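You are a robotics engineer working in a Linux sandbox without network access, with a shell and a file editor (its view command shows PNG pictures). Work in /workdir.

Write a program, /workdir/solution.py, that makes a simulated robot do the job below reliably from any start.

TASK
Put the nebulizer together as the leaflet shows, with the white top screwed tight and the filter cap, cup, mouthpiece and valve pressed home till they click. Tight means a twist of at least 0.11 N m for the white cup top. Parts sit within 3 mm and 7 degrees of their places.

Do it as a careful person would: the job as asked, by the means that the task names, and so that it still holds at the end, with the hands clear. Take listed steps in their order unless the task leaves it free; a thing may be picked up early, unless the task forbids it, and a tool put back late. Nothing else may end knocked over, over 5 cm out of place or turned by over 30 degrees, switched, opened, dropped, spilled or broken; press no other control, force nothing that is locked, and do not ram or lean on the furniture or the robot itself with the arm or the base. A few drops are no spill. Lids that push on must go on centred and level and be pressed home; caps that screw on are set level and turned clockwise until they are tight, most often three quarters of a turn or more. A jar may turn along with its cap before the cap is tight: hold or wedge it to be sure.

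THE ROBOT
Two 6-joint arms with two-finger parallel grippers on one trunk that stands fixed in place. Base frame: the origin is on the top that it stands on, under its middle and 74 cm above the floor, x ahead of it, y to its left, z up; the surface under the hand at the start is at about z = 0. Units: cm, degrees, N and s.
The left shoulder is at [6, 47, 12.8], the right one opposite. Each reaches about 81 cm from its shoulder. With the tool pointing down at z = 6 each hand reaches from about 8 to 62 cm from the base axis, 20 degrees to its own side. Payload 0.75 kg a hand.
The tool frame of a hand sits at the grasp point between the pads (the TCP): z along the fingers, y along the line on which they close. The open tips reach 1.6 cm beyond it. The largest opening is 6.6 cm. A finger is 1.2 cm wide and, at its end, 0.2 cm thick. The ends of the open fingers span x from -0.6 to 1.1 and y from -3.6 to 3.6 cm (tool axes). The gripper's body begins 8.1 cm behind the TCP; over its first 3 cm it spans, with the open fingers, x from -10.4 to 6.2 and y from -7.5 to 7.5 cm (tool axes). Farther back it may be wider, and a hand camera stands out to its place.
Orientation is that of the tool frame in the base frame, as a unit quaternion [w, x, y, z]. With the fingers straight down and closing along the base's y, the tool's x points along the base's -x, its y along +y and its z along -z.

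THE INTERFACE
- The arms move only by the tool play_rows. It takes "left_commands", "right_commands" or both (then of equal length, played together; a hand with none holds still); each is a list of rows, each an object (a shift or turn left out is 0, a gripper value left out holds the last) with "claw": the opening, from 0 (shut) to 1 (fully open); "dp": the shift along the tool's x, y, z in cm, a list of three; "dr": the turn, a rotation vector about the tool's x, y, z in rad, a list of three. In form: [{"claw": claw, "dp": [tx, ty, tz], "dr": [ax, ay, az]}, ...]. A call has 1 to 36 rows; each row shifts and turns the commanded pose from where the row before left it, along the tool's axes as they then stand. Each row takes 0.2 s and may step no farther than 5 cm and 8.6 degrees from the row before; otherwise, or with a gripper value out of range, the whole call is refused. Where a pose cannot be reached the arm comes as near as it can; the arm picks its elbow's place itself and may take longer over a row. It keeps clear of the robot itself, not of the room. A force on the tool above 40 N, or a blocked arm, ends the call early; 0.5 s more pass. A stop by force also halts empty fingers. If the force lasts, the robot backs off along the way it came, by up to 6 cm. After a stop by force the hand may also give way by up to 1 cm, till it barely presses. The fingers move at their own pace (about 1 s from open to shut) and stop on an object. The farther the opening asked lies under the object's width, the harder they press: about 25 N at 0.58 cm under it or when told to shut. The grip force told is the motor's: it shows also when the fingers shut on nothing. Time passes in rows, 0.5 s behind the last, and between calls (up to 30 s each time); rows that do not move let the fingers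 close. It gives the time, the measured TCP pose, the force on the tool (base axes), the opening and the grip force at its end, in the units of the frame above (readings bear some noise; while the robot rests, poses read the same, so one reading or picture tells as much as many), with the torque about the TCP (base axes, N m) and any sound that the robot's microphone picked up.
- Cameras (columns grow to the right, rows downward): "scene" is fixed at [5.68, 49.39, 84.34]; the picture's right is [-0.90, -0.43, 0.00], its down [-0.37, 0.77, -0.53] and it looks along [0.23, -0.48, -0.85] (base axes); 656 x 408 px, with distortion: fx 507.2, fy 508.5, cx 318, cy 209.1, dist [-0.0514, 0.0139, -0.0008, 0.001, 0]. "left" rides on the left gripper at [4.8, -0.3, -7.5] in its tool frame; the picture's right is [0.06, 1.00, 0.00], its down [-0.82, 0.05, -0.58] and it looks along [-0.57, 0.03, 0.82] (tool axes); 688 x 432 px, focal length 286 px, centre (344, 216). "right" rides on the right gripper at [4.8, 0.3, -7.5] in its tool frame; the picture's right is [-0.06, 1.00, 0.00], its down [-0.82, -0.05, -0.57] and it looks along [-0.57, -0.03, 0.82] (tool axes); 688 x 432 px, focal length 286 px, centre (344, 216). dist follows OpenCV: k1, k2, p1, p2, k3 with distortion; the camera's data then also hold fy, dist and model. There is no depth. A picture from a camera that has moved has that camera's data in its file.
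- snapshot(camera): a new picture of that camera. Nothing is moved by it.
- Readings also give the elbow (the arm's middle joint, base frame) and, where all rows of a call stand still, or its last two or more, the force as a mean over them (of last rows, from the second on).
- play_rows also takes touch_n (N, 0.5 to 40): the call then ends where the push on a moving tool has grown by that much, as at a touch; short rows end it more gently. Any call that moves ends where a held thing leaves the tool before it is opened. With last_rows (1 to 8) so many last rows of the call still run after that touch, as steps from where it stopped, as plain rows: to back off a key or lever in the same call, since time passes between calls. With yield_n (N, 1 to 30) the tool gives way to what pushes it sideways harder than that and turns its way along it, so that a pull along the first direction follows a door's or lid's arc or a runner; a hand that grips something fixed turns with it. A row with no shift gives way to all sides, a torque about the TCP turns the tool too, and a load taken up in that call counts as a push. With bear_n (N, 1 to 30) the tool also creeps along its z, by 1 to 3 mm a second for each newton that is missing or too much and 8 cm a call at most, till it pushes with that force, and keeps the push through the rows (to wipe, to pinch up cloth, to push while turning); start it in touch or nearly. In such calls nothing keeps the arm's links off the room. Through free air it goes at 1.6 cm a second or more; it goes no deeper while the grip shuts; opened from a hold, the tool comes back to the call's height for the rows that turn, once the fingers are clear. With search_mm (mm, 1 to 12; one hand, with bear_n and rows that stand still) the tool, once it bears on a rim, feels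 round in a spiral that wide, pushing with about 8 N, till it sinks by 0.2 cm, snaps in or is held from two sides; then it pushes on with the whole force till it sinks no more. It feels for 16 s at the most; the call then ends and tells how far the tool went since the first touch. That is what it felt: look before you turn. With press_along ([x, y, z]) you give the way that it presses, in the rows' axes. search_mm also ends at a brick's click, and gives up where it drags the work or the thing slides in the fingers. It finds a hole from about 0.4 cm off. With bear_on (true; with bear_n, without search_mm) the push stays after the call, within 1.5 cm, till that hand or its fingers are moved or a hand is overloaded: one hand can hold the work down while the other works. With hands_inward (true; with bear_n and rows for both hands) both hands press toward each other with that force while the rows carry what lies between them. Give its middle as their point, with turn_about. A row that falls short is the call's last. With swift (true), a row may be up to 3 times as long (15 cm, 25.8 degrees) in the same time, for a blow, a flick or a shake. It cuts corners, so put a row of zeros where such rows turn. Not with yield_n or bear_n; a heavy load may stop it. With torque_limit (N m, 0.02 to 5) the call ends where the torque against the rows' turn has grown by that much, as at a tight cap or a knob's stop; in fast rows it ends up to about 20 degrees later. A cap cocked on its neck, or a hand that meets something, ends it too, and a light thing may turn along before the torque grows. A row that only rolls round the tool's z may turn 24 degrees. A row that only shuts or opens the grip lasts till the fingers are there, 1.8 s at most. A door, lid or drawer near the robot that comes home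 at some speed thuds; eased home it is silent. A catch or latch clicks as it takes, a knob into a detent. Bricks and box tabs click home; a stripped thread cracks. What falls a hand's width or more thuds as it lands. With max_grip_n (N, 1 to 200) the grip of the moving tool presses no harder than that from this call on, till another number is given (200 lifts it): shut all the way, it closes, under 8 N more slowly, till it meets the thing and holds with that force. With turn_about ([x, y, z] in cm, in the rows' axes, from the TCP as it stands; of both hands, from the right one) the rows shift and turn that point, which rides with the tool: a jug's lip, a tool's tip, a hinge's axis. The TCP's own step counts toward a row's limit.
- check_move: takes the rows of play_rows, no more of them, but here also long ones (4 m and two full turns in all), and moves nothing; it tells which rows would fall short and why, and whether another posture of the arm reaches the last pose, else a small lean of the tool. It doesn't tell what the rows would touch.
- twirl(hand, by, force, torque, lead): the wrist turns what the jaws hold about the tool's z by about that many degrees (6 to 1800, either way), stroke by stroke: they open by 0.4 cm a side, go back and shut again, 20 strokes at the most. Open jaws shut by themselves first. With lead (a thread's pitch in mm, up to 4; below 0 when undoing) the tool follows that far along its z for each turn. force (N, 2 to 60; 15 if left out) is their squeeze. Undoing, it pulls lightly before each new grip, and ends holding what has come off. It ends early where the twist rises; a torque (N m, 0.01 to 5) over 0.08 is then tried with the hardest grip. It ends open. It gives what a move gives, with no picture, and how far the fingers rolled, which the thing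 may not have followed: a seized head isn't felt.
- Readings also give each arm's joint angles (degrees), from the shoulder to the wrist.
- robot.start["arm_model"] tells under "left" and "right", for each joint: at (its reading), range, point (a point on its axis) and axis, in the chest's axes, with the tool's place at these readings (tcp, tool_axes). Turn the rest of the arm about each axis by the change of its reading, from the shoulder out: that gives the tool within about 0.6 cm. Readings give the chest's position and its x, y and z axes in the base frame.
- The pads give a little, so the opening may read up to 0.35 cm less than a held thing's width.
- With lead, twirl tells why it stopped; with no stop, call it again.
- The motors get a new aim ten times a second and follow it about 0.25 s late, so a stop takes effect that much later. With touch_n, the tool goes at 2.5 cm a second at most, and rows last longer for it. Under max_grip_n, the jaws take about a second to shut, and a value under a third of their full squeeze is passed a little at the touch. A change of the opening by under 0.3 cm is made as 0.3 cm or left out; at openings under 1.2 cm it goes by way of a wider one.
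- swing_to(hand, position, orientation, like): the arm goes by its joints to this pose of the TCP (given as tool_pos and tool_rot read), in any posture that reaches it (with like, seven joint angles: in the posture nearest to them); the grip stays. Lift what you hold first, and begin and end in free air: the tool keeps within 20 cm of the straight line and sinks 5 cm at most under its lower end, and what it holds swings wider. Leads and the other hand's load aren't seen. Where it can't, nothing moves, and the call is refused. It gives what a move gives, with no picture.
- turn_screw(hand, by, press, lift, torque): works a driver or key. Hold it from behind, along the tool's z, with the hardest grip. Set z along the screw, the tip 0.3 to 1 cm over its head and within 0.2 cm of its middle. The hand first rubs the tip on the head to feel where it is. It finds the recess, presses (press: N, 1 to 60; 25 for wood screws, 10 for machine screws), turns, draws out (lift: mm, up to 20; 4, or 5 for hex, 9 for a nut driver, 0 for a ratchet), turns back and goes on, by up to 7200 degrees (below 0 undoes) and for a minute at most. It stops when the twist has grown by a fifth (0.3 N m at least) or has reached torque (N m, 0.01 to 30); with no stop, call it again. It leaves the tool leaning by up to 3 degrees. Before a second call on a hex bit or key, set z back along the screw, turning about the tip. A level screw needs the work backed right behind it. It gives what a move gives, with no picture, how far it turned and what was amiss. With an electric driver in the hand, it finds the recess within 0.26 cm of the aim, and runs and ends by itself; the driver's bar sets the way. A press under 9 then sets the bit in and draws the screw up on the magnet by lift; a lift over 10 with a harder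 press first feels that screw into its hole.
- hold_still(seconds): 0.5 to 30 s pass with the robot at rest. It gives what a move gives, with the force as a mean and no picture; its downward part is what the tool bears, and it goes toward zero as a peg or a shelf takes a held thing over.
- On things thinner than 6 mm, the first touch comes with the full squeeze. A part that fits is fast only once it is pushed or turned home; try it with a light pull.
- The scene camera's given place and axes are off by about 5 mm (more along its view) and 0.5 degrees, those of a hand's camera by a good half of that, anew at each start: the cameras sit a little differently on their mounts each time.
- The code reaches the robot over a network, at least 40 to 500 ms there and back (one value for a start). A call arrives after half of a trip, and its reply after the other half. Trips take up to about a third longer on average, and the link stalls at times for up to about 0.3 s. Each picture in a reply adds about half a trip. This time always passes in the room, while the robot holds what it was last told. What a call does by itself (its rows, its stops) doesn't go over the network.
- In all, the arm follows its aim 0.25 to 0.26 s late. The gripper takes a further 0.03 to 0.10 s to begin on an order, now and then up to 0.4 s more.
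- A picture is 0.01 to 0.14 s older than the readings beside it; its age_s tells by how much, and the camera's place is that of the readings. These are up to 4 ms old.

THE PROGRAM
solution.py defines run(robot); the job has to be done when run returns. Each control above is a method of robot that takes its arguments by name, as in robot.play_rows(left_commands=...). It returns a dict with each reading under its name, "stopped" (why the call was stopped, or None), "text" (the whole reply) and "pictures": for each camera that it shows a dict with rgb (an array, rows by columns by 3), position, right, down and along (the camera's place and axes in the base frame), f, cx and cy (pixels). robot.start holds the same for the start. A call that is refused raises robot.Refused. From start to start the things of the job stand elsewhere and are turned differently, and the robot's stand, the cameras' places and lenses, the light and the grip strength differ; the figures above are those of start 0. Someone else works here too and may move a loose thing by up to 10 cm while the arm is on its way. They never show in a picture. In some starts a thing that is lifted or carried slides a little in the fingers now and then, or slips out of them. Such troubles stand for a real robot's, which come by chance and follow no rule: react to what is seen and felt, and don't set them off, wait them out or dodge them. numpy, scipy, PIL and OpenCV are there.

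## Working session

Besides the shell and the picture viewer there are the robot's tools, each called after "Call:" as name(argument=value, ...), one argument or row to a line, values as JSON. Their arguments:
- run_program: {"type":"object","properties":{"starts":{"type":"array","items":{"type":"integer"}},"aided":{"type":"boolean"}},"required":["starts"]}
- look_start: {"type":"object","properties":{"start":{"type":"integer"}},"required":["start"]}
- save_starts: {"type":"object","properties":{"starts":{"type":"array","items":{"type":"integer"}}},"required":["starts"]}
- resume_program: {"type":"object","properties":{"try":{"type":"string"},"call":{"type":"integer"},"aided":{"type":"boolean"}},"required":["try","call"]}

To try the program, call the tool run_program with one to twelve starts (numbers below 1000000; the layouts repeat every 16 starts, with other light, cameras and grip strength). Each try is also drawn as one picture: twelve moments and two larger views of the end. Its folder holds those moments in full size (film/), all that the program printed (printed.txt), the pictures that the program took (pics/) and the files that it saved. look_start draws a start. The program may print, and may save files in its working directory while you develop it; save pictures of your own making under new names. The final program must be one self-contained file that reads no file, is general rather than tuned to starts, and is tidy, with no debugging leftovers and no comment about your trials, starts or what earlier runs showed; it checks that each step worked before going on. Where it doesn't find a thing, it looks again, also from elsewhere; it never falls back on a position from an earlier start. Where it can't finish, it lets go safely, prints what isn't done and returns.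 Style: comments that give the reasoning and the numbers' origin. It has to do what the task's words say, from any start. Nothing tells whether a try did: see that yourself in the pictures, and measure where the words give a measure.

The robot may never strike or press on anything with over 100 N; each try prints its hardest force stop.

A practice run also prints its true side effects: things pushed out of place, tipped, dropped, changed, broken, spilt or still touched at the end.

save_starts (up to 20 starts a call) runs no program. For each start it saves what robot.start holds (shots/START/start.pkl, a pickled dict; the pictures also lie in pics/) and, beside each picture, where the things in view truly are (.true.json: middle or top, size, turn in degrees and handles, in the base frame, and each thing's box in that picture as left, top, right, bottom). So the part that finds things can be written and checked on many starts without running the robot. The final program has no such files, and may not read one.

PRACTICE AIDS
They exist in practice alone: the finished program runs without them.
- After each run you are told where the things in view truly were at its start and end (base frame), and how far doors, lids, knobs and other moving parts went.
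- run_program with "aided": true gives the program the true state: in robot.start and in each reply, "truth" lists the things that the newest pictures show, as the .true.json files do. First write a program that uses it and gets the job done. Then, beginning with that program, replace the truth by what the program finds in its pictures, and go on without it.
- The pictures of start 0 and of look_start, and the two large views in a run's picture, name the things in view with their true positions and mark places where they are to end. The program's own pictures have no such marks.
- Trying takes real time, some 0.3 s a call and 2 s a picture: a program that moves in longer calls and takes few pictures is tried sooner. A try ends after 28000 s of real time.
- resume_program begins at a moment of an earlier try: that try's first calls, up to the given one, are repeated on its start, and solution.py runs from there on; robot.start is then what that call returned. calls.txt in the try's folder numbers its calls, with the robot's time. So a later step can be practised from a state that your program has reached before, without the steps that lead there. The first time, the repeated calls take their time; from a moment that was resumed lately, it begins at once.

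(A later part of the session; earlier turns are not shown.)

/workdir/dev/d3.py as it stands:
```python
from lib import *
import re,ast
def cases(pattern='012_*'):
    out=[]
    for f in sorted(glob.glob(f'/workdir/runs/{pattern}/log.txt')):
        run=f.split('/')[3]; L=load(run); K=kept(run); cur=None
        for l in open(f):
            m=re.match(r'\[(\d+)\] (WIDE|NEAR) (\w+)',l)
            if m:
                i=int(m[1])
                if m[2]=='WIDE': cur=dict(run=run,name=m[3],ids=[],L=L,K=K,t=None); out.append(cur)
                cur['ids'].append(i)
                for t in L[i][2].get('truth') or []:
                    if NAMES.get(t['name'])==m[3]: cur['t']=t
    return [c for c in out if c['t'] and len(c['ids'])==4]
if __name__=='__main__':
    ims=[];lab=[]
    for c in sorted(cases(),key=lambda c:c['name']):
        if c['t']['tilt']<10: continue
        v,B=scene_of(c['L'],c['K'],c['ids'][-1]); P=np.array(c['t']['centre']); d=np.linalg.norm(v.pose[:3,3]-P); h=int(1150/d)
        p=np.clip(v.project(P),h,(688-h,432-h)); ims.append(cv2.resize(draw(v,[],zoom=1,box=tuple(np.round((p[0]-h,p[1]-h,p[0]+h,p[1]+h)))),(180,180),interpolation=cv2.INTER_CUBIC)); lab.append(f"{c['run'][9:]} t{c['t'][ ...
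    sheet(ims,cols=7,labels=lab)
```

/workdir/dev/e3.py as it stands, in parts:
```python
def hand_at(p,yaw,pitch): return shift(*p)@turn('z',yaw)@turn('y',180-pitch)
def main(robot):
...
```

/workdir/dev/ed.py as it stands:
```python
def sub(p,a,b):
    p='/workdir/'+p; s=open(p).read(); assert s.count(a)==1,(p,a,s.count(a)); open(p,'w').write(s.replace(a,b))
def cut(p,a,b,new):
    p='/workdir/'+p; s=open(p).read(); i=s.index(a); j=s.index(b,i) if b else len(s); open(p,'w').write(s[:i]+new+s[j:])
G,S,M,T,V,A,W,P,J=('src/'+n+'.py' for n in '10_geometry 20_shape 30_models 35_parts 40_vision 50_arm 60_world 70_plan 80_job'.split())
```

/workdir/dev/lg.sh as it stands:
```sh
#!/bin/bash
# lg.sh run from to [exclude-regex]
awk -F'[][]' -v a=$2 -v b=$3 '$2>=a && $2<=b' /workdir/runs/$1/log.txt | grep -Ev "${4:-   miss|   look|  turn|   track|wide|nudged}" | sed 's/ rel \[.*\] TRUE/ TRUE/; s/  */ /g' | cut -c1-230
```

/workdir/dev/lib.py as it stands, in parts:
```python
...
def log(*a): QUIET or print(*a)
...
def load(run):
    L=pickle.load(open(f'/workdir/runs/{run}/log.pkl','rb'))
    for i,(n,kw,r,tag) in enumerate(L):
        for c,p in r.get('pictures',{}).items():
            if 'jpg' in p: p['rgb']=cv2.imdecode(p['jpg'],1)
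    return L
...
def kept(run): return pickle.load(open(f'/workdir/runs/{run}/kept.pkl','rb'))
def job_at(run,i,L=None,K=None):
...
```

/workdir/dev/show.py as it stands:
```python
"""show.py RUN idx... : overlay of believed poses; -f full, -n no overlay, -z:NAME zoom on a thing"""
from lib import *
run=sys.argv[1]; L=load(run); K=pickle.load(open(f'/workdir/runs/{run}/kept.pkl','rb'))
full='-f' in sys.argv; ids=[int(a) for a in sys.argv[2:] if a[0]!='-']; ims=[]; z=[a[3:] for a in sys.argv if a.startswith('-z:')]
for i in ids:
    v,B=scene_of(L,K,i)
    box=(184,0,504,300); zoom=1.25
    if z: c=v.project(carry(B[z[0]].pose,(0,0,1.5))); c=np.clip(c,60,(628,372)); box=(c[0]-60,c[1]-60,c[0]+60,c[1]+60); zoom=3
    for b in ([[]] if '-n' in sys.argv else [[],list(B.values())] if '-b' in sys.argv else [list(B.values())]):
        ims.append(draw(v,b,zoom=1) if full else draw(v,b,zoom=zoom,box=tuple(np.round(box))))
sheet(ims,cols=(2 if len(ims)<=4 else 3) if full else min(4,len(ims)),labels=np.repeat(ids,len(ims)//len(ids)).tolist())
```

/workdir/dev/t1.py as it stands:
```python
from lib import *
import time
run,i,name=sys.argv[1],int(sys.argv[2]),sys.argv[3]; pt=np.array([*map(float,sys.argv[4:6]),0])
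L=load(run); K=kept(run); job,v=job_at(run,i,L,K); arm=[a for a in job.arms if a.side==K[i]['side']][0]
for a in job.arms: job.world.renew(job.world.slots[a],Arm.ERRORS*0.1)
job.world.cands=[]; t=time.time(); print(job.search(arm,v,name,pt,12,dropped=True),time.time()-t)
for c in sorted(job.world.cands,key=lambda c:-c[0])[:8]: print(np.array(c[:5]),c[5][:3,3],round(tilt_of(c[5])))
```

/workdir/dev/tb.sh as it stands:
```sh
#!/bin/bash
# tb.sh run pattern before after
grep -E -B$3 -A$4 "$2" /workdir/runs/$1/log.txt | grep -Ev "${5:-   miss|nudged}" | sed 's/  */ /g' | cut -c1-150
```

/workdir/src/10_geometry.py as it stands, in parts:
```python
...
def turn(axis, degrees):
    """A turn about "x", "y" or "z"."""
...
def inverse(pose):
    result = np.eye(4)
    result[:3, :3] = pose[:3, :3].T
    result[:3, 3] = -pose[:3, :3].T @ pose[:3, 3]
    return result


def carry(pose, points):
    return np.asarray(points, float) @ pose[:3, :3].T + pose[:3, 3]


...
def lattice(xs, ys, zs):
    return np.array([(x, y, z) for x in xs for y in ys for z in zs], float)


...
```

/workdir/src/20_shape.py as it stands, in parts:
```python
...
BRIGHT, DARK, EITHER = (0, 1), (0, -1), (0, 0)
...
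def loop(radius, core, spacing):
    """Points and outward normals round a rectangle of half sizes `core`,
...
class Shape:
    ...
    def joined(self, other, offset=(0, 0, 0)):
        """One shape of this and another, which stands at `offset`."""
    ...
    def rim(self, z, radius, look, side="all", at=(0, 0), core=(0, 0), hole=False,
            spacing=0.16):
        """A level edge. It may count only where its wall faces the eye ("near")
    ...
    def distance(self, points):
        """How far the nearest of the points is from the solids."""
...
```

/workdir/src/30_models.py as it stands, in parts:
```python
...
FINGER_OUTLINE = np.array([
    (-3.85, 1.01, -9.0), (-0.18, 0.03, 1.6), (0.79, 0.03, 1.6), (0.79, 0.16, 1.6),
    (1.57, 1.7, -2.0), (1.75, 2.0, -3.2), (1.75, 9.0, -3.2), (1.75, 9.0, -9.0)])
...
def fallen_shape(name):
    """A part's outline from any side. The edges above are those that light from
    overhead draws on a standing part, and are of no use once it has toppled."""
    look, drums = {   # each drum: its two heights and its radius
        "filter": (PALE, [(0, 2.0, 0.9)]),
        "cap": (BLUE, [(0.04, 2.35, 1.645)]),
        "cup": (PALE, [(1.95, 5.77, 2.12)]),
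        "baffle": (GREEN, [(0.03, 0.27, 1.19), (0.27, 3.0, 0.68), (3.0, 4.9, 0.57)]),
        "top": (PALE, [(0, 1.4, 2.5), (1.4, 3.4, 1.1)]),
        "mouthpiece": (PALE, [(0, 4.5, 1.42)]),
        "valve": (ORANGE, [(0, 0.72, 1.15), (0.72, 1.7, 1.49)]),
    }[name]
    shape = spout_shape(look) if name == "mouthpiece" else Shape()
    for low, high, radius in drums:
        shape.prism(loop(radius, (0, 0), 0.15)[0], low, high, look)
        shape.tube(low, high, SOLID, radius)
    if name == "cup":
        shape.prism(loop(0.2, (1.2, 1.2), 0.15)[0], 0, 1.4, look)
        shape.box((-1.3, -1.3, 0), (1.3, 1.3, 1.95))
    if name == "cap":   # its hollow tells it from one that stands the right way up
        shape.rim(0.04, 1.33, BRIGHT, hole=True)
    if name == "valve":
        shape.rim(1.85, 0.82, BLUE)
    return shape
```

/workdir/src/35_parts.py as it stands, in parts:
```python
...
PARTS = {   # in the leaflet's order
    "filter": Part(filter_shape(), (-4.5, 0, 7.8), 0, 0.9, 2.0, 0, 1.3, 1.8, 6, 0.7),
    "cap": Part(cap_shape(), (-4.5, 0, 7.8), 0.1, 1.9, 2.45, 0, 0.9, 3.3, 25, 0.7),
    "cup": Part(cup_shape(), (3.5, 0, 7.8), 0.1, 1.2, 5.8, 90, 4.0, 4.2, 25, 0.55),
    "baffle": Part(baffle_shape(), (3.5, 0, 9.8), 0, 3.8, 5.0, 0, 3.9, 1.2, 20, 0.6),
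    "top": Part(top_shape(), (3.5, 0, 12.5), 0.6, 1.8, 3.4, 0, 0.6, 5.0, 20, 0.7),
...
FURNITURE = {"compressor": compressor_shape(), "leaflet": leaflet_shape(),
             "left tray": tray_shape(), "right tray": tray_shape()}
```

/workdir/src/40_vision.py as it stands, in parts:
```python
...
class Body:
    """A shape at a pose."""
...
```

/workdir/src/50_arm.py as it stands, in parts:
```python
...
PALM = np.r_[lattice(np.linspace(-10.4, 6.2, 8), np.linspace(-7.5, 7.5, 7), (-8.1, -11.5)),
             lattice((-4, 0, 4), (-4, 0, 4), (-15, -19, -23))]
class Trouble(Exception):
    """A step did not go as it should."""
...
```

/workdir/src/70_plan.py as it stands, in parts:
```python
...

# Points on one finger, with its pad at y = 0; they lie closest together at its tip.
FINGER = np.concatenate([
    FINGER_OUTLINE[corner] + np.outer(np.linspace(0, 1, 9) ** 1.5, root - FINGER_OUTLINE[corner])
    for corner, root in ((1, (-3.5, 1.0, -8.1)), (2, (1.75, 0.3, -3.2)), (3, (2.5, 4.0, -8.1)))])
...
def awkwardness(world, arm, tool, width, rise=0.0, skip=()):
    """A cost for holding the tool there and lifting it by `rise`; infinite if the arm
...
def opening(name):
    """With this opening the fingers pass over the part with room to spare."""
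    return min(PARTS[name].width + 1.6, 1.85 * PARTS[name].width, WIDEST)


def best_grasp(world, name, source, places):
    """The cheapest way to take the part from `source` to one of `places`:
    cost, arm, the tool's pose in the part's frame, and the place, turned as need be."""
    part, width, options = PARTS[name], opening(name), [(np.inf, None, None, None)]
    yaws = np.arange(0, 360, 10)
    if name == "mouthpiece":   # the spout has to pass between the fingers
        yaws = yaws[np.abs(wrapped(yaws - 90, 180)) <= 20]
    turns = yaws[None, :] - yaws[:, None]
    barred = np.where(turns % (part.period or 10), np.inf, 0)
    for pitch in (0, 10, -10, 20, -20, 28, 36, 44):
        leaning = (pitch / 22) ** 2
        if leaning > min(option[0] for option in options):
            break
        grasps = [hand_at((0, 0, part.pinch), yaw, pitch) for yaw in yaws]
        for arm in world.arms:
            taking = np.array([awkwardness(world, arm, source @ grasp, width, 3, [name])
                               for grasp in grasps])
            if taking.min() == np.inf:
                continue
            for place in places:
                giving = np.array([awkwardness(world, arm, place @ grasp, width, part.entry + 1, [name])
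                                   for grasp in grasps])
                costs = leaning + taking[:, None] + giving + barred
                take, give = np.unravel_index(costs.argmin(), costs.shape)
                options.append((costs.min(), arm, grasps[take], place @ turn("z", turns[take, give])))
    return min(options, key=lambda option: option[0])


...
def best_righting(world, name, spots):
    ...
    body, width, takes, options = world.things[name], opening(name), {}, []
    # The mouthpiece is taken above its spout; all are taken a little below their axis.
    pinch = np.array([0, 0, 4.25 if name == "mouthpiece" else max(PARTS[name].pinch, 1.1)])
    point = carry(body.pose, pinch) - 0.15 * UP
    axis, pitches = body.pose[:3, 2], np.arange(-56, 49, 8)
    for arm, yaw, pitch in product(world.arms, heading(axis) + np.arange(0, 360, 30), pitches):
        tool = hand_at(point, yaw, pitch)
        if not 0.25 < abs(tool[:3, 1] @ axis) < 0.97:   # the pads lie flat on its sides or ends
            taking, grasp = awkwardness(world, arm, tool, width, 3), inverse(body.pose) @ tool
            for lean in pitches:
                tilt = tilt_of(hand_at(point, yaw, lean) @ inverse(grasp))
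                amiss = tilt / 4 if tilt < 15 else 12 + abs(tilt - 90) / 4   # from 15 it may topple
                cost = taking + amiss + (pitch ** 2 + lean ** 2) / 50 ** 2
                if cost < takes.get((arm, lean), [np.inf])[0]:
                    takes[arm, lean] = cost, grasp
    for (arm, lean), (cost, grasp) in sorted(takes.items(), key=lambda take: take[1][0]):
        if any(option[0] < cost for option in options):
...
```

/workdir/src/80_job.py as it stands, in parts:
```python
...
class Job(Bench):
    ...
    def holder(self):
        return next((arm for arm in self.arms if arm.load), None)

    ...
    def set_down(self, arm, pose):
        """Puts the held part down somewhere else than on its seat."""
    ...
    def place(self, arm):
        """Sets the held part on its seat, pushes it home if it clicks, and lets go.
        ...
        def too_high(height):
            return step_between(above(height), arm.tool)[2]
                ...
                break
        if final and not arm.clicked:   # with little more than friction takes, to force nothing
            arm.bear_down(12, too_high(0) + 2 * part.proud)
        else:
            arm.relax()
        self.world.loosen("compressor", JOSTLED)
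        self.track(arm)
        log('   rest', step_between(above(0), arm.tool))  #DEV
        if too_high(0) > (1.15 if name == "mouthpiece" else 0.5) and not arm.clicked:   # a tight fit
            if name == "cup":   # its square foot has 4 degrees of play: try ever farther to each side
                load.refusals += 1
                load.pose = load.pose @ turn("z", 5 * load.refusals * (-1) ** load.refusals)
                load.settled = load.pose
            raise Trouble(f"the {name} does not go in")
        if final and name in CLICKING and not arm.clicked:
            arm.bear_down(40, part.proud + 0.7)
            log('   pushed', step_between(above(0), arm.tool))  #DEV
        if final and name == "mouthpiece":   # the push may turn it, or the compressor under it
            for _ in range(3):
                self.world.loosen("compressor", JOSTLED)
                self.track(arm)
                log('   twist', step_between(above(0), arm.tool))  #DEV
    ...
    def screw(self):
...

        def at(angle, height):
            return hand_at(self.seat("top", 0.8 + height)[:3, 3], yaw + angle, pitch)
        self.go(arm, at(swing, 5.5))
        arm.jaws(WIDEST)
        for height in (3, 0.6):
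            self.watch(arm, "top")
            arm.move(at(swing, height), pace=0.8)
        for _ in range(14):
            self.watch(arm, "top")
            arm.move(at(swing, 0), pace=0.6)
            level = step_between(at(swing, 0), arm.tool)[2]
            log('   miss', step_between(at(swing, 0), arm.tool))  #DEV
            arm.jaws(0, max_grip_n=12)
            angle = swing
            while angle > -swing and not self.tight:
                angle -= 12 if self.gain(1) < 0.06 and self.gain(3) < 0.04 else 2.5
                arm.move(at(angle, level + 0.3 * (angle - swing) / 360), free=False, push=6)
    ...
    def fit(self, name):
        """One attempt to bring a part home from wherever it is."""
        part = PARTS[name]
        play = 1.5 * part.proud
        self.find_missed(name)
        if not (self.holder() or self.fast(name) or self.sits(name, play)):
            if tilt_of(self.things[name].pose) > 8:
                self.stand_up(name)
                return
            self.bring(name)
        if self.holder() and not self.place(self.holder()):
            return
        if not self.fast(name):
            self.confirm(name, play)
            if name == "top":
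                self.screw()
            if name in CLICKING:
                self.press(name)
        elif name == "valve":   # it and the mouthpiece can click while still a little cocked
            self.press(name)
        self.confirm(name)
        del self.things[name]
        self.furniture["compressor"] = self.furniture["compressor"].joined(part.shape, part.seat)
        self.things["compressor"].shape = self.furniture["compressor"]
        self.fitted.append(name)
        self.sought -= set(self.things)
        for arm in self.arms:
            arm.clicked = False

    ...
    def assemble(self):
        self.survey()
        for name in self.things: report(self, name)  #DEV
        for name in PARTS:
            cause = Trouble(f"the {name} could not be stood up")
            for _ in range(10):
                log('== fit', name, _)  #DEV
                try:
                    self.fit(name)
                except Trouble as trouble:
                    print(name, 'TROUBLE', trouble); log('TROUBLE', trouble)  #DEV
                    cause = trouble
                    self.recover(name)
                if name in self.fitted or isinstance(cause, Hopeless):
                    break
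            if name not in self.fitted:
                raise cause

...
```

View /tmp/a.png

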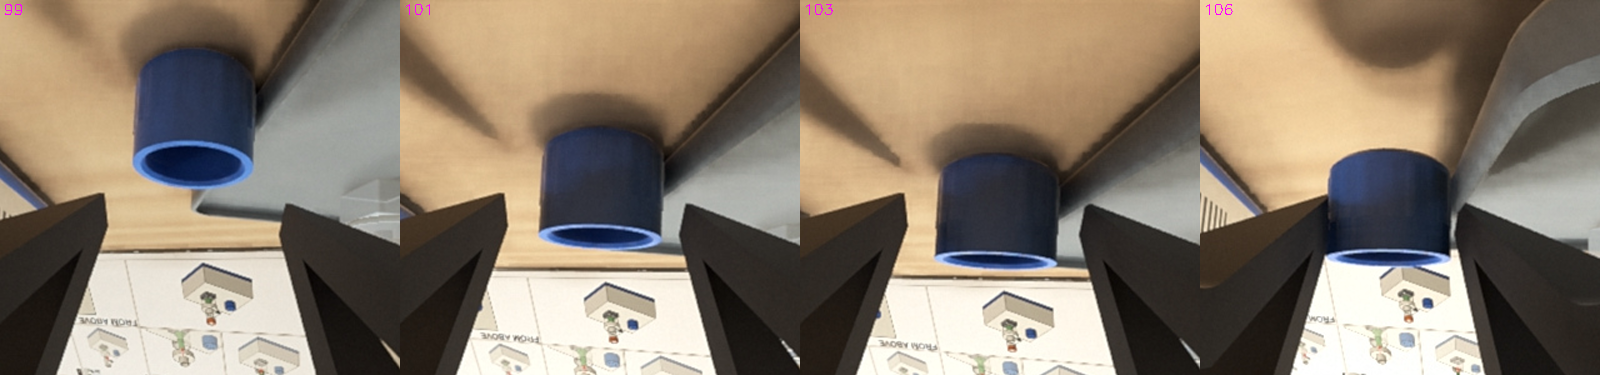

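```bash
cd /workdir/dev; cat > e_tmp.py <<'EOF'
from ed import *
sub(P,'''def best_grasp(world''','''def taking_cost(world, arm, tool, name, skip):
    """The awkwardness of lifting a part. The fingers must not catch a tray's rim as they shut."""
    cost = awkwardness(world, arm, tool, opening(name), 3, skip)
    shut = cost < np.inf and awkwardness(world, arm, tool, PARTS[name].width, 3, [name])
    return max(cost, shut)


def best_grasp(world''')
sub(P,'''            taking = np.array([awkwardness(world, arm, source @ grasp, width, 3, [name])
''','''            taking = np.array([taking_cost(world, arm, source @ grasp, name, [name])
''')
sub(P,'''taking, grasp = awkwardness(world, arm, tool, width, 3), inverse''','''taking, grasp = taking_cost(world, arm, tool, name, []), inverse''')
sub(M,'''        shape.rim(0.04, 1.33, BRIGHT, hole=True)''','''        shape.rim(0.04, 1.33, BRIGHT, hole=True, spacing=0.09)''')
EOF
python3 e_tmp.py; rm e_tmp.py; python3 t1.py 023_start19 79 cap 33.9 14.7;  ./tb.sh 023_start24 "met something" 26 3 "nudged|wide" | cut -c1-200; timeout 500 python3 d5.py 2>&1 | grep -E "XX|cap|Error"
```

```text
   search cap [128, 74, 71, 13] (array([29.85, 13.95,  2.6 ]), 180)
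True 5.183069229125977
[128.23   0.88 168.   192.     3.77] [29.86 13.93  2.63] 166
[74.49  0.92 85.   92.    0.01] [29.92 13.89  0.24] 0
[71.01  0.91 84.   93.    0.99] [29.92 13.89  0.22] 0
[ 12.77   0.89  56.   111.    32.73] [38.74  0.02  7.11] 26
[70] EST filter [37.54 21.35 1.3 ] yaw -67.5 tilt 89.7 TRUE [36.8, 21.1, 1.3] yaw -67.0 tilt 90 z [0.2, 2.3]
[71] shut 1.54 4.9
[73] look left left =1.00 cap=0.98 cup=0.76
[73] track 0.36 [-0.01 0. -0.02 0.02 0.03 -0.04] w 1.54 4.6
[75] look left left =0.97 cap=0.97
[75] track 0.5 [-0.02 -0. -0.03 -0.01 0.04 0.01] w 1.54 4.5
[80] look left left =0.96 cap=0.86
[82] look left compr=1.00 left =0.92 cap=0.98
[82] == fit filter 3
[82] -- find filter [28.83 30.27 1.27]
[85] look left compr=0.77 left =1.00 cap=0.97 cup=0.90
[85] search filter [60, 60, 58, 57] (array([26.92, 29.02, 1.14]), 90)
[87] look left compr=0.74 left =0.99 right=0.94 filte=0.95 cap=0.98 cup=0.91 baffl=0.91 valve=0.92
[89] look left left =0.99 filte=0.97 cap=0.94 cup=0.92
[89] EST filter [26.86 29.16 1.26] yaw 120.4 tilt 90.0 TRUE [27.8, 29.7, 1.3] yaw -59.0 tilt 90 z [0.2, 2.3]
[89] off filter [ 13.65 -28.19 -6.53] 90.0 -66.2
[89] stand up filter left 90 40 48 2 [27.78 29.82 0.41]
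[92] look left left =1.00 filte=0.69 cap=1.00
[93] miss [-0.08 -0.1 0.3 -0.26 0.35 -0.28]
[94] look left left =1.00 filte=0.75 cap=0.99
[95] miss [ 0.32 -0.34 1.66 -2.67 -2.21 -1.63]
[96] look left left =1.00 filte=0.78 cap=0.98
[97] # play_rows ['stopped in row 3 (left hand): the force on the tool passed its limit at 41 N (the readings are from after the stop); the commanded 
[97] TROUBLE the left hand met something
[99] == fit filter 4
[99] off filter [ 13.65 -28.19 -6.53] 89.2 -66.1
[99] stand up filter left 89 40 48 1 [27.79 29.76 0.4 ]
   cap s10#66 z2 t88 | 90 0.97 n97/190 s3 d0.3 t86 | none | 3s
   cap s12#66 z2 t180 | 110 0.94 n126/192 s4 d0.4 t178 | 57 1.00 n58/98 s1 d0.4 t1 | 4s
   cap s14#64 z1 t180 | 158 0.93 n179/192 s1 d0.5 t177 | 78 0.94 n88/97 s1 d0.4 t1 | 3s
   cap s15#64 z1 t0 | 71 0.87 n92/106 s0 d0.7 t0 | none | 3s
XX cap s3#64 z2 t0 | none | 76 0.93 n87/96 s0 d3.8 t1 | 3s
   cap s8#64 z9 t0 | 72 0.88 n93/106 s1 d0.1 t0 | none | 3s
XX cup s3#89 z11 t0 | -17 0.56 n92/166 s1 d0.3 t3 | -5 0.60 n107/232 s4 d6.4 t81 | 7s
XX filte s14#39 z9 t90 | none | 44 0.87 n61/86 s4 d2.4 t7 | 2s
XX top s8#140 z10 t24 | none | 29 0.71 n85/176 s3 d4.3 t8 | 5s
```

```bash
cd /workdir/dev; ./lg.sh 023_start24 30 140 "nudged|   in |push |wide|look|track|off " | cut -c1-150; python3 - <<'EOF'
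from lib import *
run='023_start24'; L=load(run); K=kept(run)
for i in (92,94,96):
    job,v=job_at(run,i,L,K); T=K[i]['tool']; a=job.arms[0]
    print(i,T[:3,3],T[:3,2],T[:3,0],'joints',a.joints,L[i-1][2]['left_force'],L[i-1][2]['left_torque'])
    palm=carry(T,PALM); print({n:round(b.distance(palm),1) for n,b in job.things.items()},palm[:,2].min())
print(a.limits.T)
EOF
```

```text
[32] search filter [73, 68, 24, 19] (array([33.29, 32.52, 0.25]), 0)
[36] EST filter [33.15 32.55 0.45] yaw -0.0 tilt 2.1 TRUE [33.2, 32.6, 1.4] yaw -67.0 tilt 0 z [0.4, 2.4]
[36] EST filter [33.15 32.55 0.45] yaw -0.0 tilt 0.0 TRUE [33.2, 32.6, 1.4] yaw -67.0 tilt 0 z [0.4, 2.4]
[36] plan 1.63 left 10
[40] miss [ 0.09 0.02 -0.08 0.13 0.23 0.21]
[42] miss [-0.03 0.01 -0.04 0.04 -0.32 -0.07]
[44] miss [ 0.09 -0.09 -0.04 0.24 -0.26 -0.08]
[45] EST filter [33.13 32.55 0.41] yaw -0.0 tilt 0.2 TRUE [33.2, 32.6, 1.4] yaw -67.0 tilt 0 z [0.4, 2.4]
[46] shut 1.41 3.8
[49] DROP filter 0.4 [38.56 21.82 12.45]
[50] # play_rows ['heard: thud']
[52] TROUBLE the filter slipped out of the fingers
[54] == fit filter 2
[54] -- find filter [38.48 21.68 0. ]
[57] search filter [66, 66, 57, 57] (array([37.7 , 21.43, 1.14]), 90)
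[61] EST filter [37.54 21.35 1.31] yaw -67.2 tilt 90.0 TRUE [36.8, 21.1, 1.3] yaw -67.0 tilt 90 z [0.2, 2.3]
[61] stand up filter left 90 8 0 90 [28.83 30.27 1.27]
[65] miss [-0. -0.01 0.22 -0.04 -0.42 0.05]
[67] miss [-0.03 -0.14 0.17 -0.2 0.05 -0.4 ]
[69] miss [ 0.05 0.09 -0.1 0.21 -0.07 0.07]
[70] EST filter [37.54 21.35 1.3 ] yaw -67.5 tilt 89.7 TRUE [36.8, 21.1, 1.3] yaw -67.0 tilt 90 z [0.2, 2.3]
[71] shut 1.54 4.9
[82] == fit filter 3
[82] -- find filter [28.83 30.27 1.27]
[85] search filter [60, 60, 58, 57] (array([26.92, 29.02, 1.14]), 90)
[89] EST filter [26.86 29.16 1.26] yaw 120.4 tilt 90.0 TRUE [27.8, 29.7, 1.3] yaw -59.0 tilt 90 z [0.2, 2.3]
[89] stand up filter left 90 40 48 2 [27.78 29.82 0.41]
[93] miss [-0.08 -0.1 0.3 -0.26 0.35 -0.28]
[95] miss [ 0.32 -0.34 1.66 -2.67 -2.21 -1.63]
[97] # play_rows ['stopped in row 3 (left hand): the force on the tool passed its limit at 41 N (the readings are from after the stop); the commanded 
[97] TROUBLE the left hand met something
[99] == fit filter 4
[99] stand up filter left 89 40 48 1 [27.79 29.76 0.4 ]
[103] miss [-0.04 0.08 -0.08 -0.21 -0.24 -0. ]
[105] miss [-0.01 0.05 -0.05 0.14 0.38 -0.02]
[107] miss [ 0.17 -0.04 -0.02 0.25 -0.13 0.49]
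[108] EST filter [26.86 29.16 1.22] yaw 120.5 tilt 89.2 TRUE [28.1, 29.5, 1.3] yaw -59.0 tilt 90 z [0.3, 2.4]
[109] shut 1.28 6.3
[121] == fit filter 5
[121] -- find filter [27.79 29.76 0.4 ]
[124] search filter [72, 70, 67, 67] (array([27.86, 29.69, 0.25]), 0)
[128] EST filter [27.83 29.83 0.33] yaw 0.0 tilt 2.5 TRUE [27.9, 29.9, 1.4] yaw 164.0 tilt 180 z [0.4, 2.4]
[128] EST filter [27.83 29.83 0.33] yaw 0.0 tilt 0.0 TRUE [27.9, 29.9, 1.4] yaw 164.0 tilt 180 z [0.4, 2.4]
[128] plan 1.65 left 10
[132] miss [ 0.06 0.14 0.07 -0.01 -0.24 0.06]
[134] miss [ 0.06 0.08 0.08 0.02 -0.07 0.05]
[136] miss [-0.01 0.06 0.18 0.01 -0.02 0.15]
[137] EST filter [27.85 29.88 0.24] yaw 0.1 tilt 0.2 TRUE [27.9, 29.9, 1.4] yaw 164.0 tilt 180 z [0.4, 2.4]
[138] shut 1.31 5.9
92 [29.13 30.25  8.31] [-0.56 -0.33 -0.76] [-0.66 -0.38  0.65] joints [ 16.09  11.41 114.22  28.29  86.52  40.87] [0.5, 0.3, 3.9] [0.05, 0.18, -0.15]
{'right tray': np.float64(36.1), 'baffle': np.float64(39.9), 'top': np.float64(38.1), 'mouthpiece': np.float64(45.0), 'valve': np.float64(47.1), 'compressor': np.float64(19.5), 'leaflet': np.float64(11.1), 'left tray': np.float64(7.0), 'cap': np.float64(13.2), 'cup': np.float64(5.4), 'filter': np.float64(13.1)} 7.751353287177663
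94 [28.86 30.3   4.79] [-0.55 -0.33 -0.76] [-0.66 -0.38  0.64] joints [ 16.04  14.96 117.23  28.91  80.37  37.32] [2.1, 0.1, 5.9] [0.03, 0.18, -0.1]
{'right tray': np.float64(34.9), 'baffle': np.float64(39.0), 'top': np.float64(36.9), 'mouthpiece': np.float64(44.3), 'valve': np.float64(46.0), 'compressor': np.float64(18.1), 'leaflet': np.float64(10.0), 'left tray': np.float64(3.7), 'cap': np.float64(10.4), 'cup': np.float64(2.8), 'filter': np.float64(10.3)} 4.210116731049965
96 [29.07 30.23  4.4 ] [-0.52 -0.35 -0.78] [-0.7  -0.34  0.63] joints [ 15.78  14.86 117.83  29.92  78.11  33.4 ] [-6.4, 6.1, 34.9] [-0.53, -1.46, 0.07]
{'right tray': np.float64(35.2), 'baffle': np.float64(39.2), 'top': np.float64(37.2), 'mouthpiece': np.float64(44.6), 'valve': np.float64(46.3), 'compressor': np.float64(18.4), 'leaflet': np.float64(9.7), 'left tray': np.float64(3.6), 'cap': np.float64(10.5), 'cup': np.float64(2.9), 'filter': np.float64(10.1)} 3.6165150405764828
[[-173. -102.    4. -173. -103. -173.]
 [ 173.   68.  176.  173.  124.  173.]]
```

```bash
cd /workdir/dev; python3 - <<'EOF'
from lib import *
run='023_start24'; L=load(run); K=kept(run)
job,v=job_at(run,96,L,K); T=K[96]['tool']; w=K[96]['width']; cup=job.things['cup']
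print(w,cup.pose[:3,3]); rim=carry(inverse(T)@cup.pose,loop(2.09,(0,0),0.9)[0]+(0,0,5.8)); print(rim)
for s in (1,-1): print(cup.distance(carry(T,(FINGER+(0,w/2,0))*(1,s,1))))
print(carry(inverse(T),T[:3,3]+(4.2,-1.5,1.8)))
EOF
python3 show.py 023_start24 94 96 -f -n
```

```text
3.36 [36.01 27.84  0.42]
[[-4.49 -6.2  -5.41]
 [-4.53 -5.4  -5.52]
 [-4.32 -4.61 -5.42]
 [-3.89 -3.98 -5.13]
 [-3.32 -3.59 -4.71]
 [-2.69 -3.49 -4.2 ]
 [-2.09 -3.72 -3.7 ]
 [-1.61 -4.23 -3.27]
 [-1.34 -4.94 -2.98]
 [-1.3  -5.75 -2.88]
 [-1.52 -6.53 -2.98]
 [-1.94 -7.16 -3.26]
 [-2.51 -7.56 -3.69]
 [-3.15 -7.65 -4.19]
 [-3.75 -7.42 -4.7 ]
 [-4.22 -6.92 -5.12]]
5.784980475700448
1.3119549855964057
[-1.31 -3.47 -3.06]
```

View /tmp/a.png

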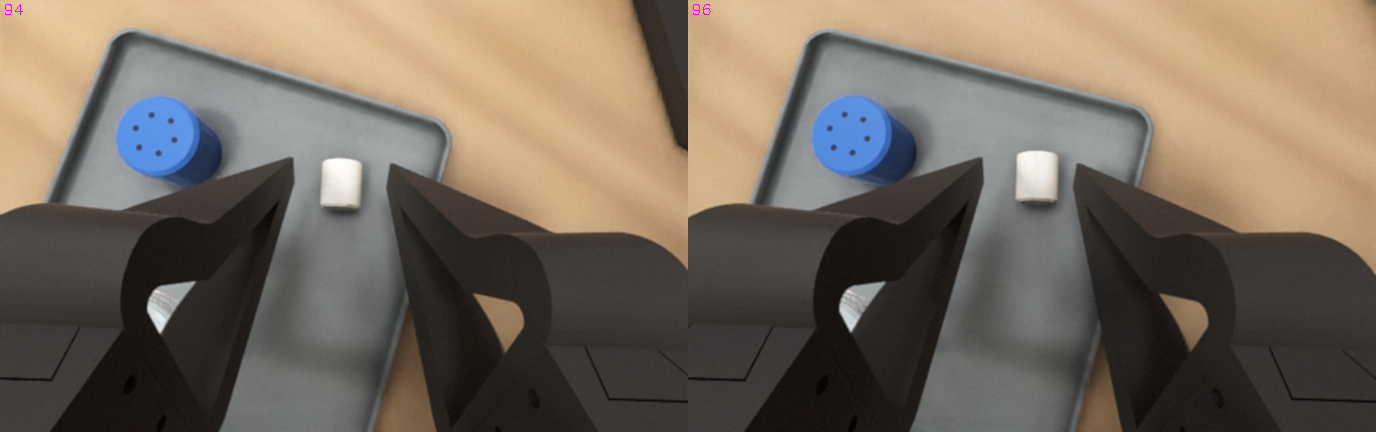

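```bash
cd /workdir/dev; cat > kn.py <<'EOF'
from lib import *
KN=lattice((-1.6,0,1.6),(2,3.1,4.2),(-3.0,-5.5))
SH={**FURNITURE,**{n:p.shape for n,p in PARTS.items()}}
for d in sorted(glob.glob('../runs/01[5-7]*')+glob.glob('../runs/02*')):
    if not os.path.exists(d+'/kept.pkl'): continue
    K=pickle.load(open(d+'/kept.pkl','rb')); best=(9,)
    for i,k in K.items():
        pts=carry(k['tool'],np.concatenate([(KN+(0,k['width']/2,0))*(1,s,1) for s in (1,-1)]))
        for n,p in k['things'].items():
            sh=SH[n]
            if n=='compressor':
                for m in k['fitted']: sh=sh.joined(PARTS[m].shape,PARTS[m].seat)
            best=min(best,(round(Body(sh,p).distance(pts),2),i,n,len(k['fitted'])))
    if best[0]<1: print(d[-11:],best)
EOF
python3 kn.py
```

```text
015_start16 (np.float64(0.06), 65, 'cup', 1)
015_start17 (np.float64(0.28), 226, 'mouthpiece', 4)
015_start18 (np.float64(0.0), 33, 'cup', 0)
015_start25 (np.float64(0.22), 228, 'mouthpiece', 4)
016_start19 (np.float64(0.12), 65, 'cup', 1)
016_start20 (np.float64(0.0), 65, 'cup', 1)
016_start21 (np.float64(0.25), 513, 'compressor', 5)
016_start27 (np.float64(0.3), 324, 'mouthpiece', 4)
017_start33 (np.float64(0.28), 197, 'mouthpiece', 4)
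017_start35 (np.float64(0.04), 68, 'cup', 1)
017_start36 (np.float64(0.0), 81, 'cup', 1)
017_start41 (np.float64(0.62), 216, 'mouthpiece', 4)
017_start46 (np.float64(0.6), 212, 'mouthpiece', 4)
22_start102 (np.float64(0.53), 210, 'mouthpiece', 4)
22_start108 (np.float64(0.0), 213, 'mouthpiece', 4)
22_start116 (np.float64(0.0), 65, 'cup', 1)
22_start118 (np.float64(0.58), 211, 'mouthpiece', 4)
22_start148 (np.float64(0.0), 63, 'cup', 1)
22_start161 (np.float64(0.12), 228, 'mouthpiece', 4)
22_start167 (np.float64(0.7), 205, 'mouthpiece', 4)
22_start169 (np.float64(0.58), 199, 'mouthpiece', 4)
22_start179 (np.float64(0.21), 65, 'cup', 1)
022_start26 (np.float64(0.46), 268, 'mouthpiece', 4)
023_start19 (np.float64(0.08), 67, 'cup', 1)
023_start20 (np.float64(0.0), 64, 'cup', 1)
023_start22 (np.float64(0.0), 146, 'compressor', 2)
023_start24 (np.float64(0.0), 94, 'cup', 0)
023_start38 (np.float64(0.0), 174, 'compressor', 2)
023_start39 (np.float64(0.19), 58, 'cup', 0)
023_start40 (np.float64(0.41), 374, 'mouthpiece', 4)
023_start42 (np.float64(0.01), 58, 'cup', 0)
24_start169 (np.float64(0.42), 192, 'mouthpiece', 4)
024_start40 (np.float64(0.41), 257, 'mouthpiece', 4)
024_start51 (np.float64(0.11), 65, 'cup', 1)
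024_start56 (np.float64(0.43), 203, 'mouthpiece', 4)
024_start57 (np.float64(0.55), 273, 'mouthpiece', 4)
024_start58 (np.float64(0.47), 282, 'mouthpiece', 4)
024_start60 (np.float64(0.0), 199, 'mouthpiece', 4)
```

```bash
cd /workdir/dev; for x in "015_start18 30 34" "016_start20 62 66" "017_start36 78 82" "022_start108 210 214" "022_start116 62 66" "024_start60 196 200"; do ./lg.sh $x "look|nudged|EST" | tr '\n' ' ' | cut -c1-170; echo; done; python3 p3.py 0 > /tmp/o1 & sleep 5; cat > e_tmp.py <<'EOF'
from ed import *
cut(P,'# Points on one finger','def hand_at','''# Points on one finger, with its pad at y = 0: on three edges, closest together at the tip,
# and on the knuckle, which stands out as far as the gripper's body.
FINGER = np.concatenate([
    *(FINGER_OUTLINE[corner] + np.outer(np.linspace(0, 1, 9) ** 1.5, root - FINGER_OUTLINE[corner])
      for corner, root in ((1, (-3.5, 1.0, -8.1)), (2, (1.75, 0.3, -3.2)), (3, (2.5, 4.0, -8.1)))),
    lattice((-1.5, 0, 1.5), (2, 3.1, 4.2), (-3.0, -5.5))])


''')
EOF
python3 e_tmp.py; rm e_tmp.py; python3 p3.py 0 > /tmp/o2; wait; cat /tmp/o1; echo; cat /tmp/o2
```

```text
[30] miss [ 0.19 -0.03 -0.25 -0.27 -0.16 0.01] [32] miss [ 0.08 -0.03 -0.36 -0.27 0.06 -0.09] [34] miss [-0.03 -0.04 -0.16 0.02 0.05 0.12] 

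[62] miss [ 0.05 -0.08 0.13 -0.06 0.13 -0.19] [64] miss [ 0.02 -0.09 0.04 0.03 0.16 0.37] [66] shut 3.12 22.6 

[78] miss [ 0.04 0.02 0.08 -0.2 -0.16 -0.24] [80] miss [ 0.09 -0.06 0.06 -0.01 -0.05 0.17] [82] shut 3.11 22.5 

[210] miss [-0.01 0.03 0.07 0.12 0.02 0.13] [212] miss [-0.02 0.05 0.13 0.3 0.05 0.3 ] [214] shut 4.8 19.1 

[62] # play_rows ['head pan, tilt: [-6.0, 57.0]'] [62] miss [ 0.05 -0.06 0.1 -0.22 -0.07 0.08] [64] # play_rows ['head pan, tilt: [-6.0, 57.0]'] [64] miss [-0.06 0.01 0.0

[196] miss [-0.02 0.12 0.06 0.07 0.04 0.51] [198] miss [ 0.02 0.1 0.15 0.34 -0.12 0.13] [200] shut 4.77 18.7 

0 fil:l0(0.8) cap:l0(0.7) cup:l0(0.5) baf:l20(2.2) top:r20(1.9) scr:l0 mou:r28(2.3) val:r28(2.7)
1 fil:l0(0.9) cap:l0(0.8) cup:l0(0.4) baf:l28(3.4) top:r28(3.4) scr:l0 mou*:r36(3.7) val:r36(4.1)
2 fil:r36(4.3) cap:r20(2.1) cup:l20(1.4) baf:r10(1.2) top:r10(1.0) scr:r0 mou:r10(1.4) val:r10(1.1)
3 fil:l0(0.9) cap:l0(0.7) cup:l10(0.8) baf:r10(1.5) top:r10(1.3) scr:r5 mou:r10(1.3) val:r10(1.6)
4 fil:l0(1.0) cap:l0(0.9) cup:l0(0.4) baf:r10(1.2) top:r10(1.1) scr:l0 mou:r10(2.0) val:r10(1.2)
5 fil:l10(1.2) cap:l10(1.1) cup:l0(0.5) baf:r10(1.2) top:r0(1.0) scr:l0 mou:r10(1.0) val:r10(1.1)
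6 fil:l20(2.1) cap:l20(2.0) cup:l10(0.8) baf:r0(0.9) top:r0(0.9) scr:r0 mou:r0(1.1) val:r0(0.8)
7 fil:l0(0.9) cap:l0(0.8) cup:l0(0.5) baf:r0(1.2) top:r0(1.0) scr:l0 mou:r10(1.7) val:r10(1.1)
8 fil:l10(1.5) cap:l10(1.4) cup:l10(0.7) baf:r20(2.1) top:r20(1.8) scr:l5 mou:r20(2.4) val:r20(1.9)
9 fil:l0(0.8) cap:l0(0.7) cup:l10(0.6) baf:l20(2.3) top:r28(2.8) scr:l5 mou*:r28(3.6) val:r28(3.1)
10 fil:l0(0.9) cap:l0(0.7) cup:l0(0.6) baf:r20(2.3) top:r20(1.9) scr:l0 mou:r20(2.2) val:r28(2.7)
11 fil:l0(0.8) cap:l0(0.7) cup:l0(0.5) baf:r10(1.5) top:r10(1.2) scr:l0 mou:r10(1.4) val:r20(1.8)
12 fil:l10(1.3) cap:l10(1.2) cup:l10(0.9) baf:r20(2.1) top:r20(1.9) scr:l15 mou:r20(2.2) val:r20(1.9)
13 fil:l10(1.4) cap:l10(1.3) cup:l0(0.5) baf:r20(2.0) top:r20(1.7) scr:l0 mou:r20(2.4) val:r20(1.8)
14 fil:l10(1.3) cap:l10(1.2) cup:l0(0.4) baf:l28(3.0) top:r28(3.0) scr:l0 mou:r36(4.3) val:r36(4.1)
15 fil:l20(2.0) cap:l20(1.9) cup:l36(3.6) baf:r0(1.0) top:r0(0.8) scr:r0 mou:r0(0.8) val:r10(1.0)

0 fil:l0(0.8) cap:l0(0.7) cup:l0(0.5) baf:l20(2.2) top:r20(2.0) scr:l0 mou:r28(2.3) val:r28(2.7)
1 fil:l0(0.9) cap:l0(0.8) cup:l0(0.4) baf:l28(3.4) top:r28(3.5) scr:l0 mou*:r36(3.7) val:r36(4.1)
2 fil:l36(4.4) cap:r20(2.2) cup:l20(1.4) baf:r10(1.2) top:r10(1.0) scr:r0 mou:r10(1.4) val:r10(1.1)
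3 fil:l0(0.9) cap:l0(0.8) cup:l10(0.8) baf:r10(1.5) top:r10(1.4) scr:r5 mou:r10(1.3) val:r10(1.6)
4 fil:l0(1.0) cap:l0(0.9) cup:l0(0.4) baf:r10(1.2) top:r10(1.1) scr:l0 mou:r10(2.0) val:r10(1.2)
5 fil:l10(1.2) cap:l10(1.1) cup:l0(0.5) baf:r10(1.2) top:r0(1.0) scr:l0 mou:r10(1.0) val:r10(1.1)
6 fil:l20(2.1) cap:l20(2.0) cup:l10(0.8) baf:r0(0.9) top:r0(0.9) scr:r0 mou:r0(1.1) val:r0(0.8)
7 fil:l0(0.9) cap:l0(0.8) cup:l0(0.5) baf:r0(1.2) top:r0(1.0) scr:l0 mou:r10(1.7) val:r10(1.1)
8 fil:l10(1.5) cap:l10(1.4) cup:l10(0.7) baf:r20(2.1) top:r20(1.9) scr:l5 mou:r20(2.4) val:r20(1.9)
9 fil:l0(0.8) cap:l0(0.7) cup:l10(0.6) baf:l20(2.3) top:r28(2.9) scr:l5 mou*:r28(3.6) val:r28(3.1)
10 fil:l0(0.9) cap:l0(0.7) cup:l0(0.6) baf:r20(2.3) top:r20(2.0) scr:l0 mou:r20(2.2) val:r28(2.7)
11 fil:l0(0.8) cap:l0(0.7) cup:l0(0.5) baf:r10(1.5) top:r10(1.2) scr:l0 mou:r10(1.4) val:r20(1.8)
12 fil:l10(1.3) cap:l10(1.2) cup:l10(0.9) baf:r20(2.1) top:r20(1.9) scr:l15 mou:r20(2.2) val:r20(1.9)
13 fil:l10(1.4) cap:l10(1.3) cup:l0(0.5) baf:r20(2.0) top:r20(1.8) scr:l0 mou:r20(2.4) val:r20(1.8)
14 fil:l10(1.3) cap:l10(1.2) cup:l0(0.4) baf:l28(3.0) top:r28(3.0) scr:l0 mou:r36(4.3) val:r36(4.1)
15 fil:l20(2.0) cap:l20(1.9) cup:l36(3.6) baf:r0(1.0) top:r0(0.8) scr:r0 mou:r0(0.8) val:r10(1.0)
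```

```bash
cd /workdir/dev; cat > e_tmp.py <<'EOF'
from ed import *
cut(J,'''        if too_high(0) > (1.15 if''','''            raise Trouble(f"the {name} does not go in")''','''        snug = 1.15 if name == "mouthpiece" else 0.5   # from this height on it may bind
        if too_high(0) > snug and not arm.clicked:
            load.refusals += 1
            if name == "cup":   # its square foot has 4 degrees of play: try to either side
                load.pose = load.pose @ turn("z", 5 * load.refusals * (-1) ** load.refusals)
                load.settled = load.pose
''')
sub(J,'''        if self.holder() and not self.place(self.holder()):
            return
''','''        arm = self.holder()
        if arm and arm.load.refusals == 5:   # it cannot lie in the fingers as it seems to
            self.set_down(arm, arm.load.source)
            return
        if arm and not self.place(arm):
            return
''')
sub(J,'''            for _ in range(10):
                log('== fit''','''            for _ in range(14):
                log('== fit''')
EOF
python3 e_tmp.py; rm e_tmp.py; cat r2.py | head -40; python3 p3.py 1 m | grep -c NONE;  python3 p3.py 2 m | grep NONE
```

```text
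from lib import *
rng=np.random.default_rng(int(sys.argv[1]))
for run in sys.argv[2:]:
    L=load(run); K=kept(run)
    for name in PARTS:
        i=min(j for j in K if K[j]['load'] and K[j]['load'][0]==name)
        job,v=job_at(run,i,L,K); g=fallen_guise(name); c=job.things['compressor'].pose[:3,3]; src=(K[i]['tool'])[:3,3]
        spots = [spot for tray in ("left tray", "right tray") if tray in job.things for spot in carry(job.things[tray].pose, lattice((-4, 0, 4), (-4, 0, 4), [TRAY_FLOOR]))]
        while True:
            p=(c+(src-c)*rng.uniform()+rng.normal(0,5,3))*(1,1,0); st=g.stances[-1] if name in('cap','valve') else g.stances[rng.integers(len(g.stances))]
            b=Body(g.shape,shift(*p)@st)
            if job.world.clearance(b.hull())>0.1: break
        out=[]
        for k in range(4):
            job.world.put(name,b,(.1,)*6)
            try: arm,grasp,pose=best_righting(job.world,name,spots)
            except Trouble: out.append('NONE'); break
            out.append('%d:%s %d/%d->%d'%(tilt_of(b.pose),arm.side[0],180-tilt_of(b.pose@grasp),180-tilt_of(pose@grasp),tilt_of(pose)))
            if tilt_of(pose)<15: break
            ax=unit(np.cross(UP,pose[:3,2])); b=Body(g.shape,nudged(pose,np.r_[0,0,0,ax*(90-tilt_of(pose))])); b.pose=b.resting(TRAY_FLOOR)
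        print(run[-2:],name,p[:2],out,flush=True)
0
```

```bash
cd /workdir/dev; (python3 r2.py 1 024_start40 024_start57 > /tmp/o1 2>&1 &  python3 r2.py 2 024_start58 024_start63 > /tmp/o2 2>&1; wait); cat /tmp/o1 /tmp/o2; cat names.py; python3 names.py
```

```text
40 filter [37.57 17.81] ['90:l 7/0->90', '90:l 48/40->2']
40 cap [32.66 13.79] ['180:l 48/32->100', '90:l 40/48->2']
40 cup [34.01 25.42] ['77:l 40/40->3']
40 baffle [24.4  -5.54] ['97:r 48/48->0']
40 top [36.8  -7.86] ['125:r 24/8->92', '90:l 48/40->2']
40 mouthpiece [ 38.92 -17.26] ['90:r 40/48->1']
40 valve [ 25.12 -13.74] ['180:r 32/48->100', '90:r 40/48->2']
57 filter [31.31 19.35] ['90:l 8/8->90', '90:l 48/40->2']
57 cap [37.35 28.56] ['180:l 24/40->115', '90:l 40/48->2']
57 cup [31.1  28.46] ['77:l 16/48->12']
57 baffle [47.19 -4.65] ['97:r 24/32->89', '89:l 48/39->1']
57 top [37.09 -9.39] ['125:r 16/16->93', '90:l 48/40->2']
57 mouthpiece [29.17 13.72] ['NONE']
57 valve [ 34.33 -11.75] ['180:r 32/48->100', '90:r 40/48->2']
58 filter [27.06 25.87] ['90:l 7/7->90', '90:l 48/39->1']
58 cap [34.27 14.13] ['180:l 24/40->115', '90:l 40/48->2']
58 cup [36.12 18.06] ['90:l 8/8->90', '90:l 40/48->2']
58 baffle [ 20.25 -17.1 ] ['97:l 48/48->1']
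58 top [ 39.27 -11.87] ['90:r 16/16->90', '90:r 40/48->1']
58 mouthpiece [19.98 -2.78] ['35:l 0/31->2']
58 valve [ 19.67 -12.7 ] ['180:r 32/48->100', '90:r 40/48->2']
63 filter [34.82 12.21] ['90:l 7/7->90', '90:l 48/39->1']
63 cap [29.14 -1.07] ['180:l 48/40->92', '90:l 40/48->2']
63 cup [44.68  3.98] ['NONE']
63 baffle [ 28.13 -18.44] ['97:r 40/48->8']
63 top [ 37.93 -20.46] ['NONE']
63 mouthpiece [ 38.56 -18.42] ['NONE']
63 valve [ 35.55 -28.48] ['180:r 32/48->100', '90:r 48/40->2']
"""crude undefined/unused-name check"""
import ast,builtins,sys,collections
src=open('/workdir/solution.py').read(); t=ast.parse(src)
defs=set(dir(builtins)); uses=collections.Counter(); attrs=collections.Counter(); funcs=set()
for n in ast.walk(t):
    if isinstance(n,ast.Name): (uses.update([n.id]) if isinstance(n.ctx,ast.Load) else defs.add(n.id))
    elif isinstance(n,(ast.FunctionDef,ast.ClassDef)): defs.add(n.name); funcs.add(n.name)
    elif isinstance(n,ast.arg): defs.add(n.arg)
    elif isinstance(n,ast.alias): defs.add((n.asname or n.name).split('.')[0])
    elif isinstance(n,ast.ExceptHandler) and n.name: defs.add(n.name)
    elif isinstance(n,ast.Attribute): attrs[n.attr]+=1
print('undefined',set(uses)-defs); print('unused',{d for d in defs-set(dir(builtins)) if not uses[d] and not attrs[d]})
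print('long',[i+1 for i,l in enumerate(src.split('\n')) if len(l)>100 and '#DEV' not in l][:60])
undefined set()
unused {'__getattr__', 'run'}
long [129, 236, 618, 619, 798, 844, 923, 1060, 1239, 1243, 1285, 1299, 1661, 1708, 1709, 1711, 1743, 1800, 1937, 1941, 1949, 1956, 1957, 1963]
```

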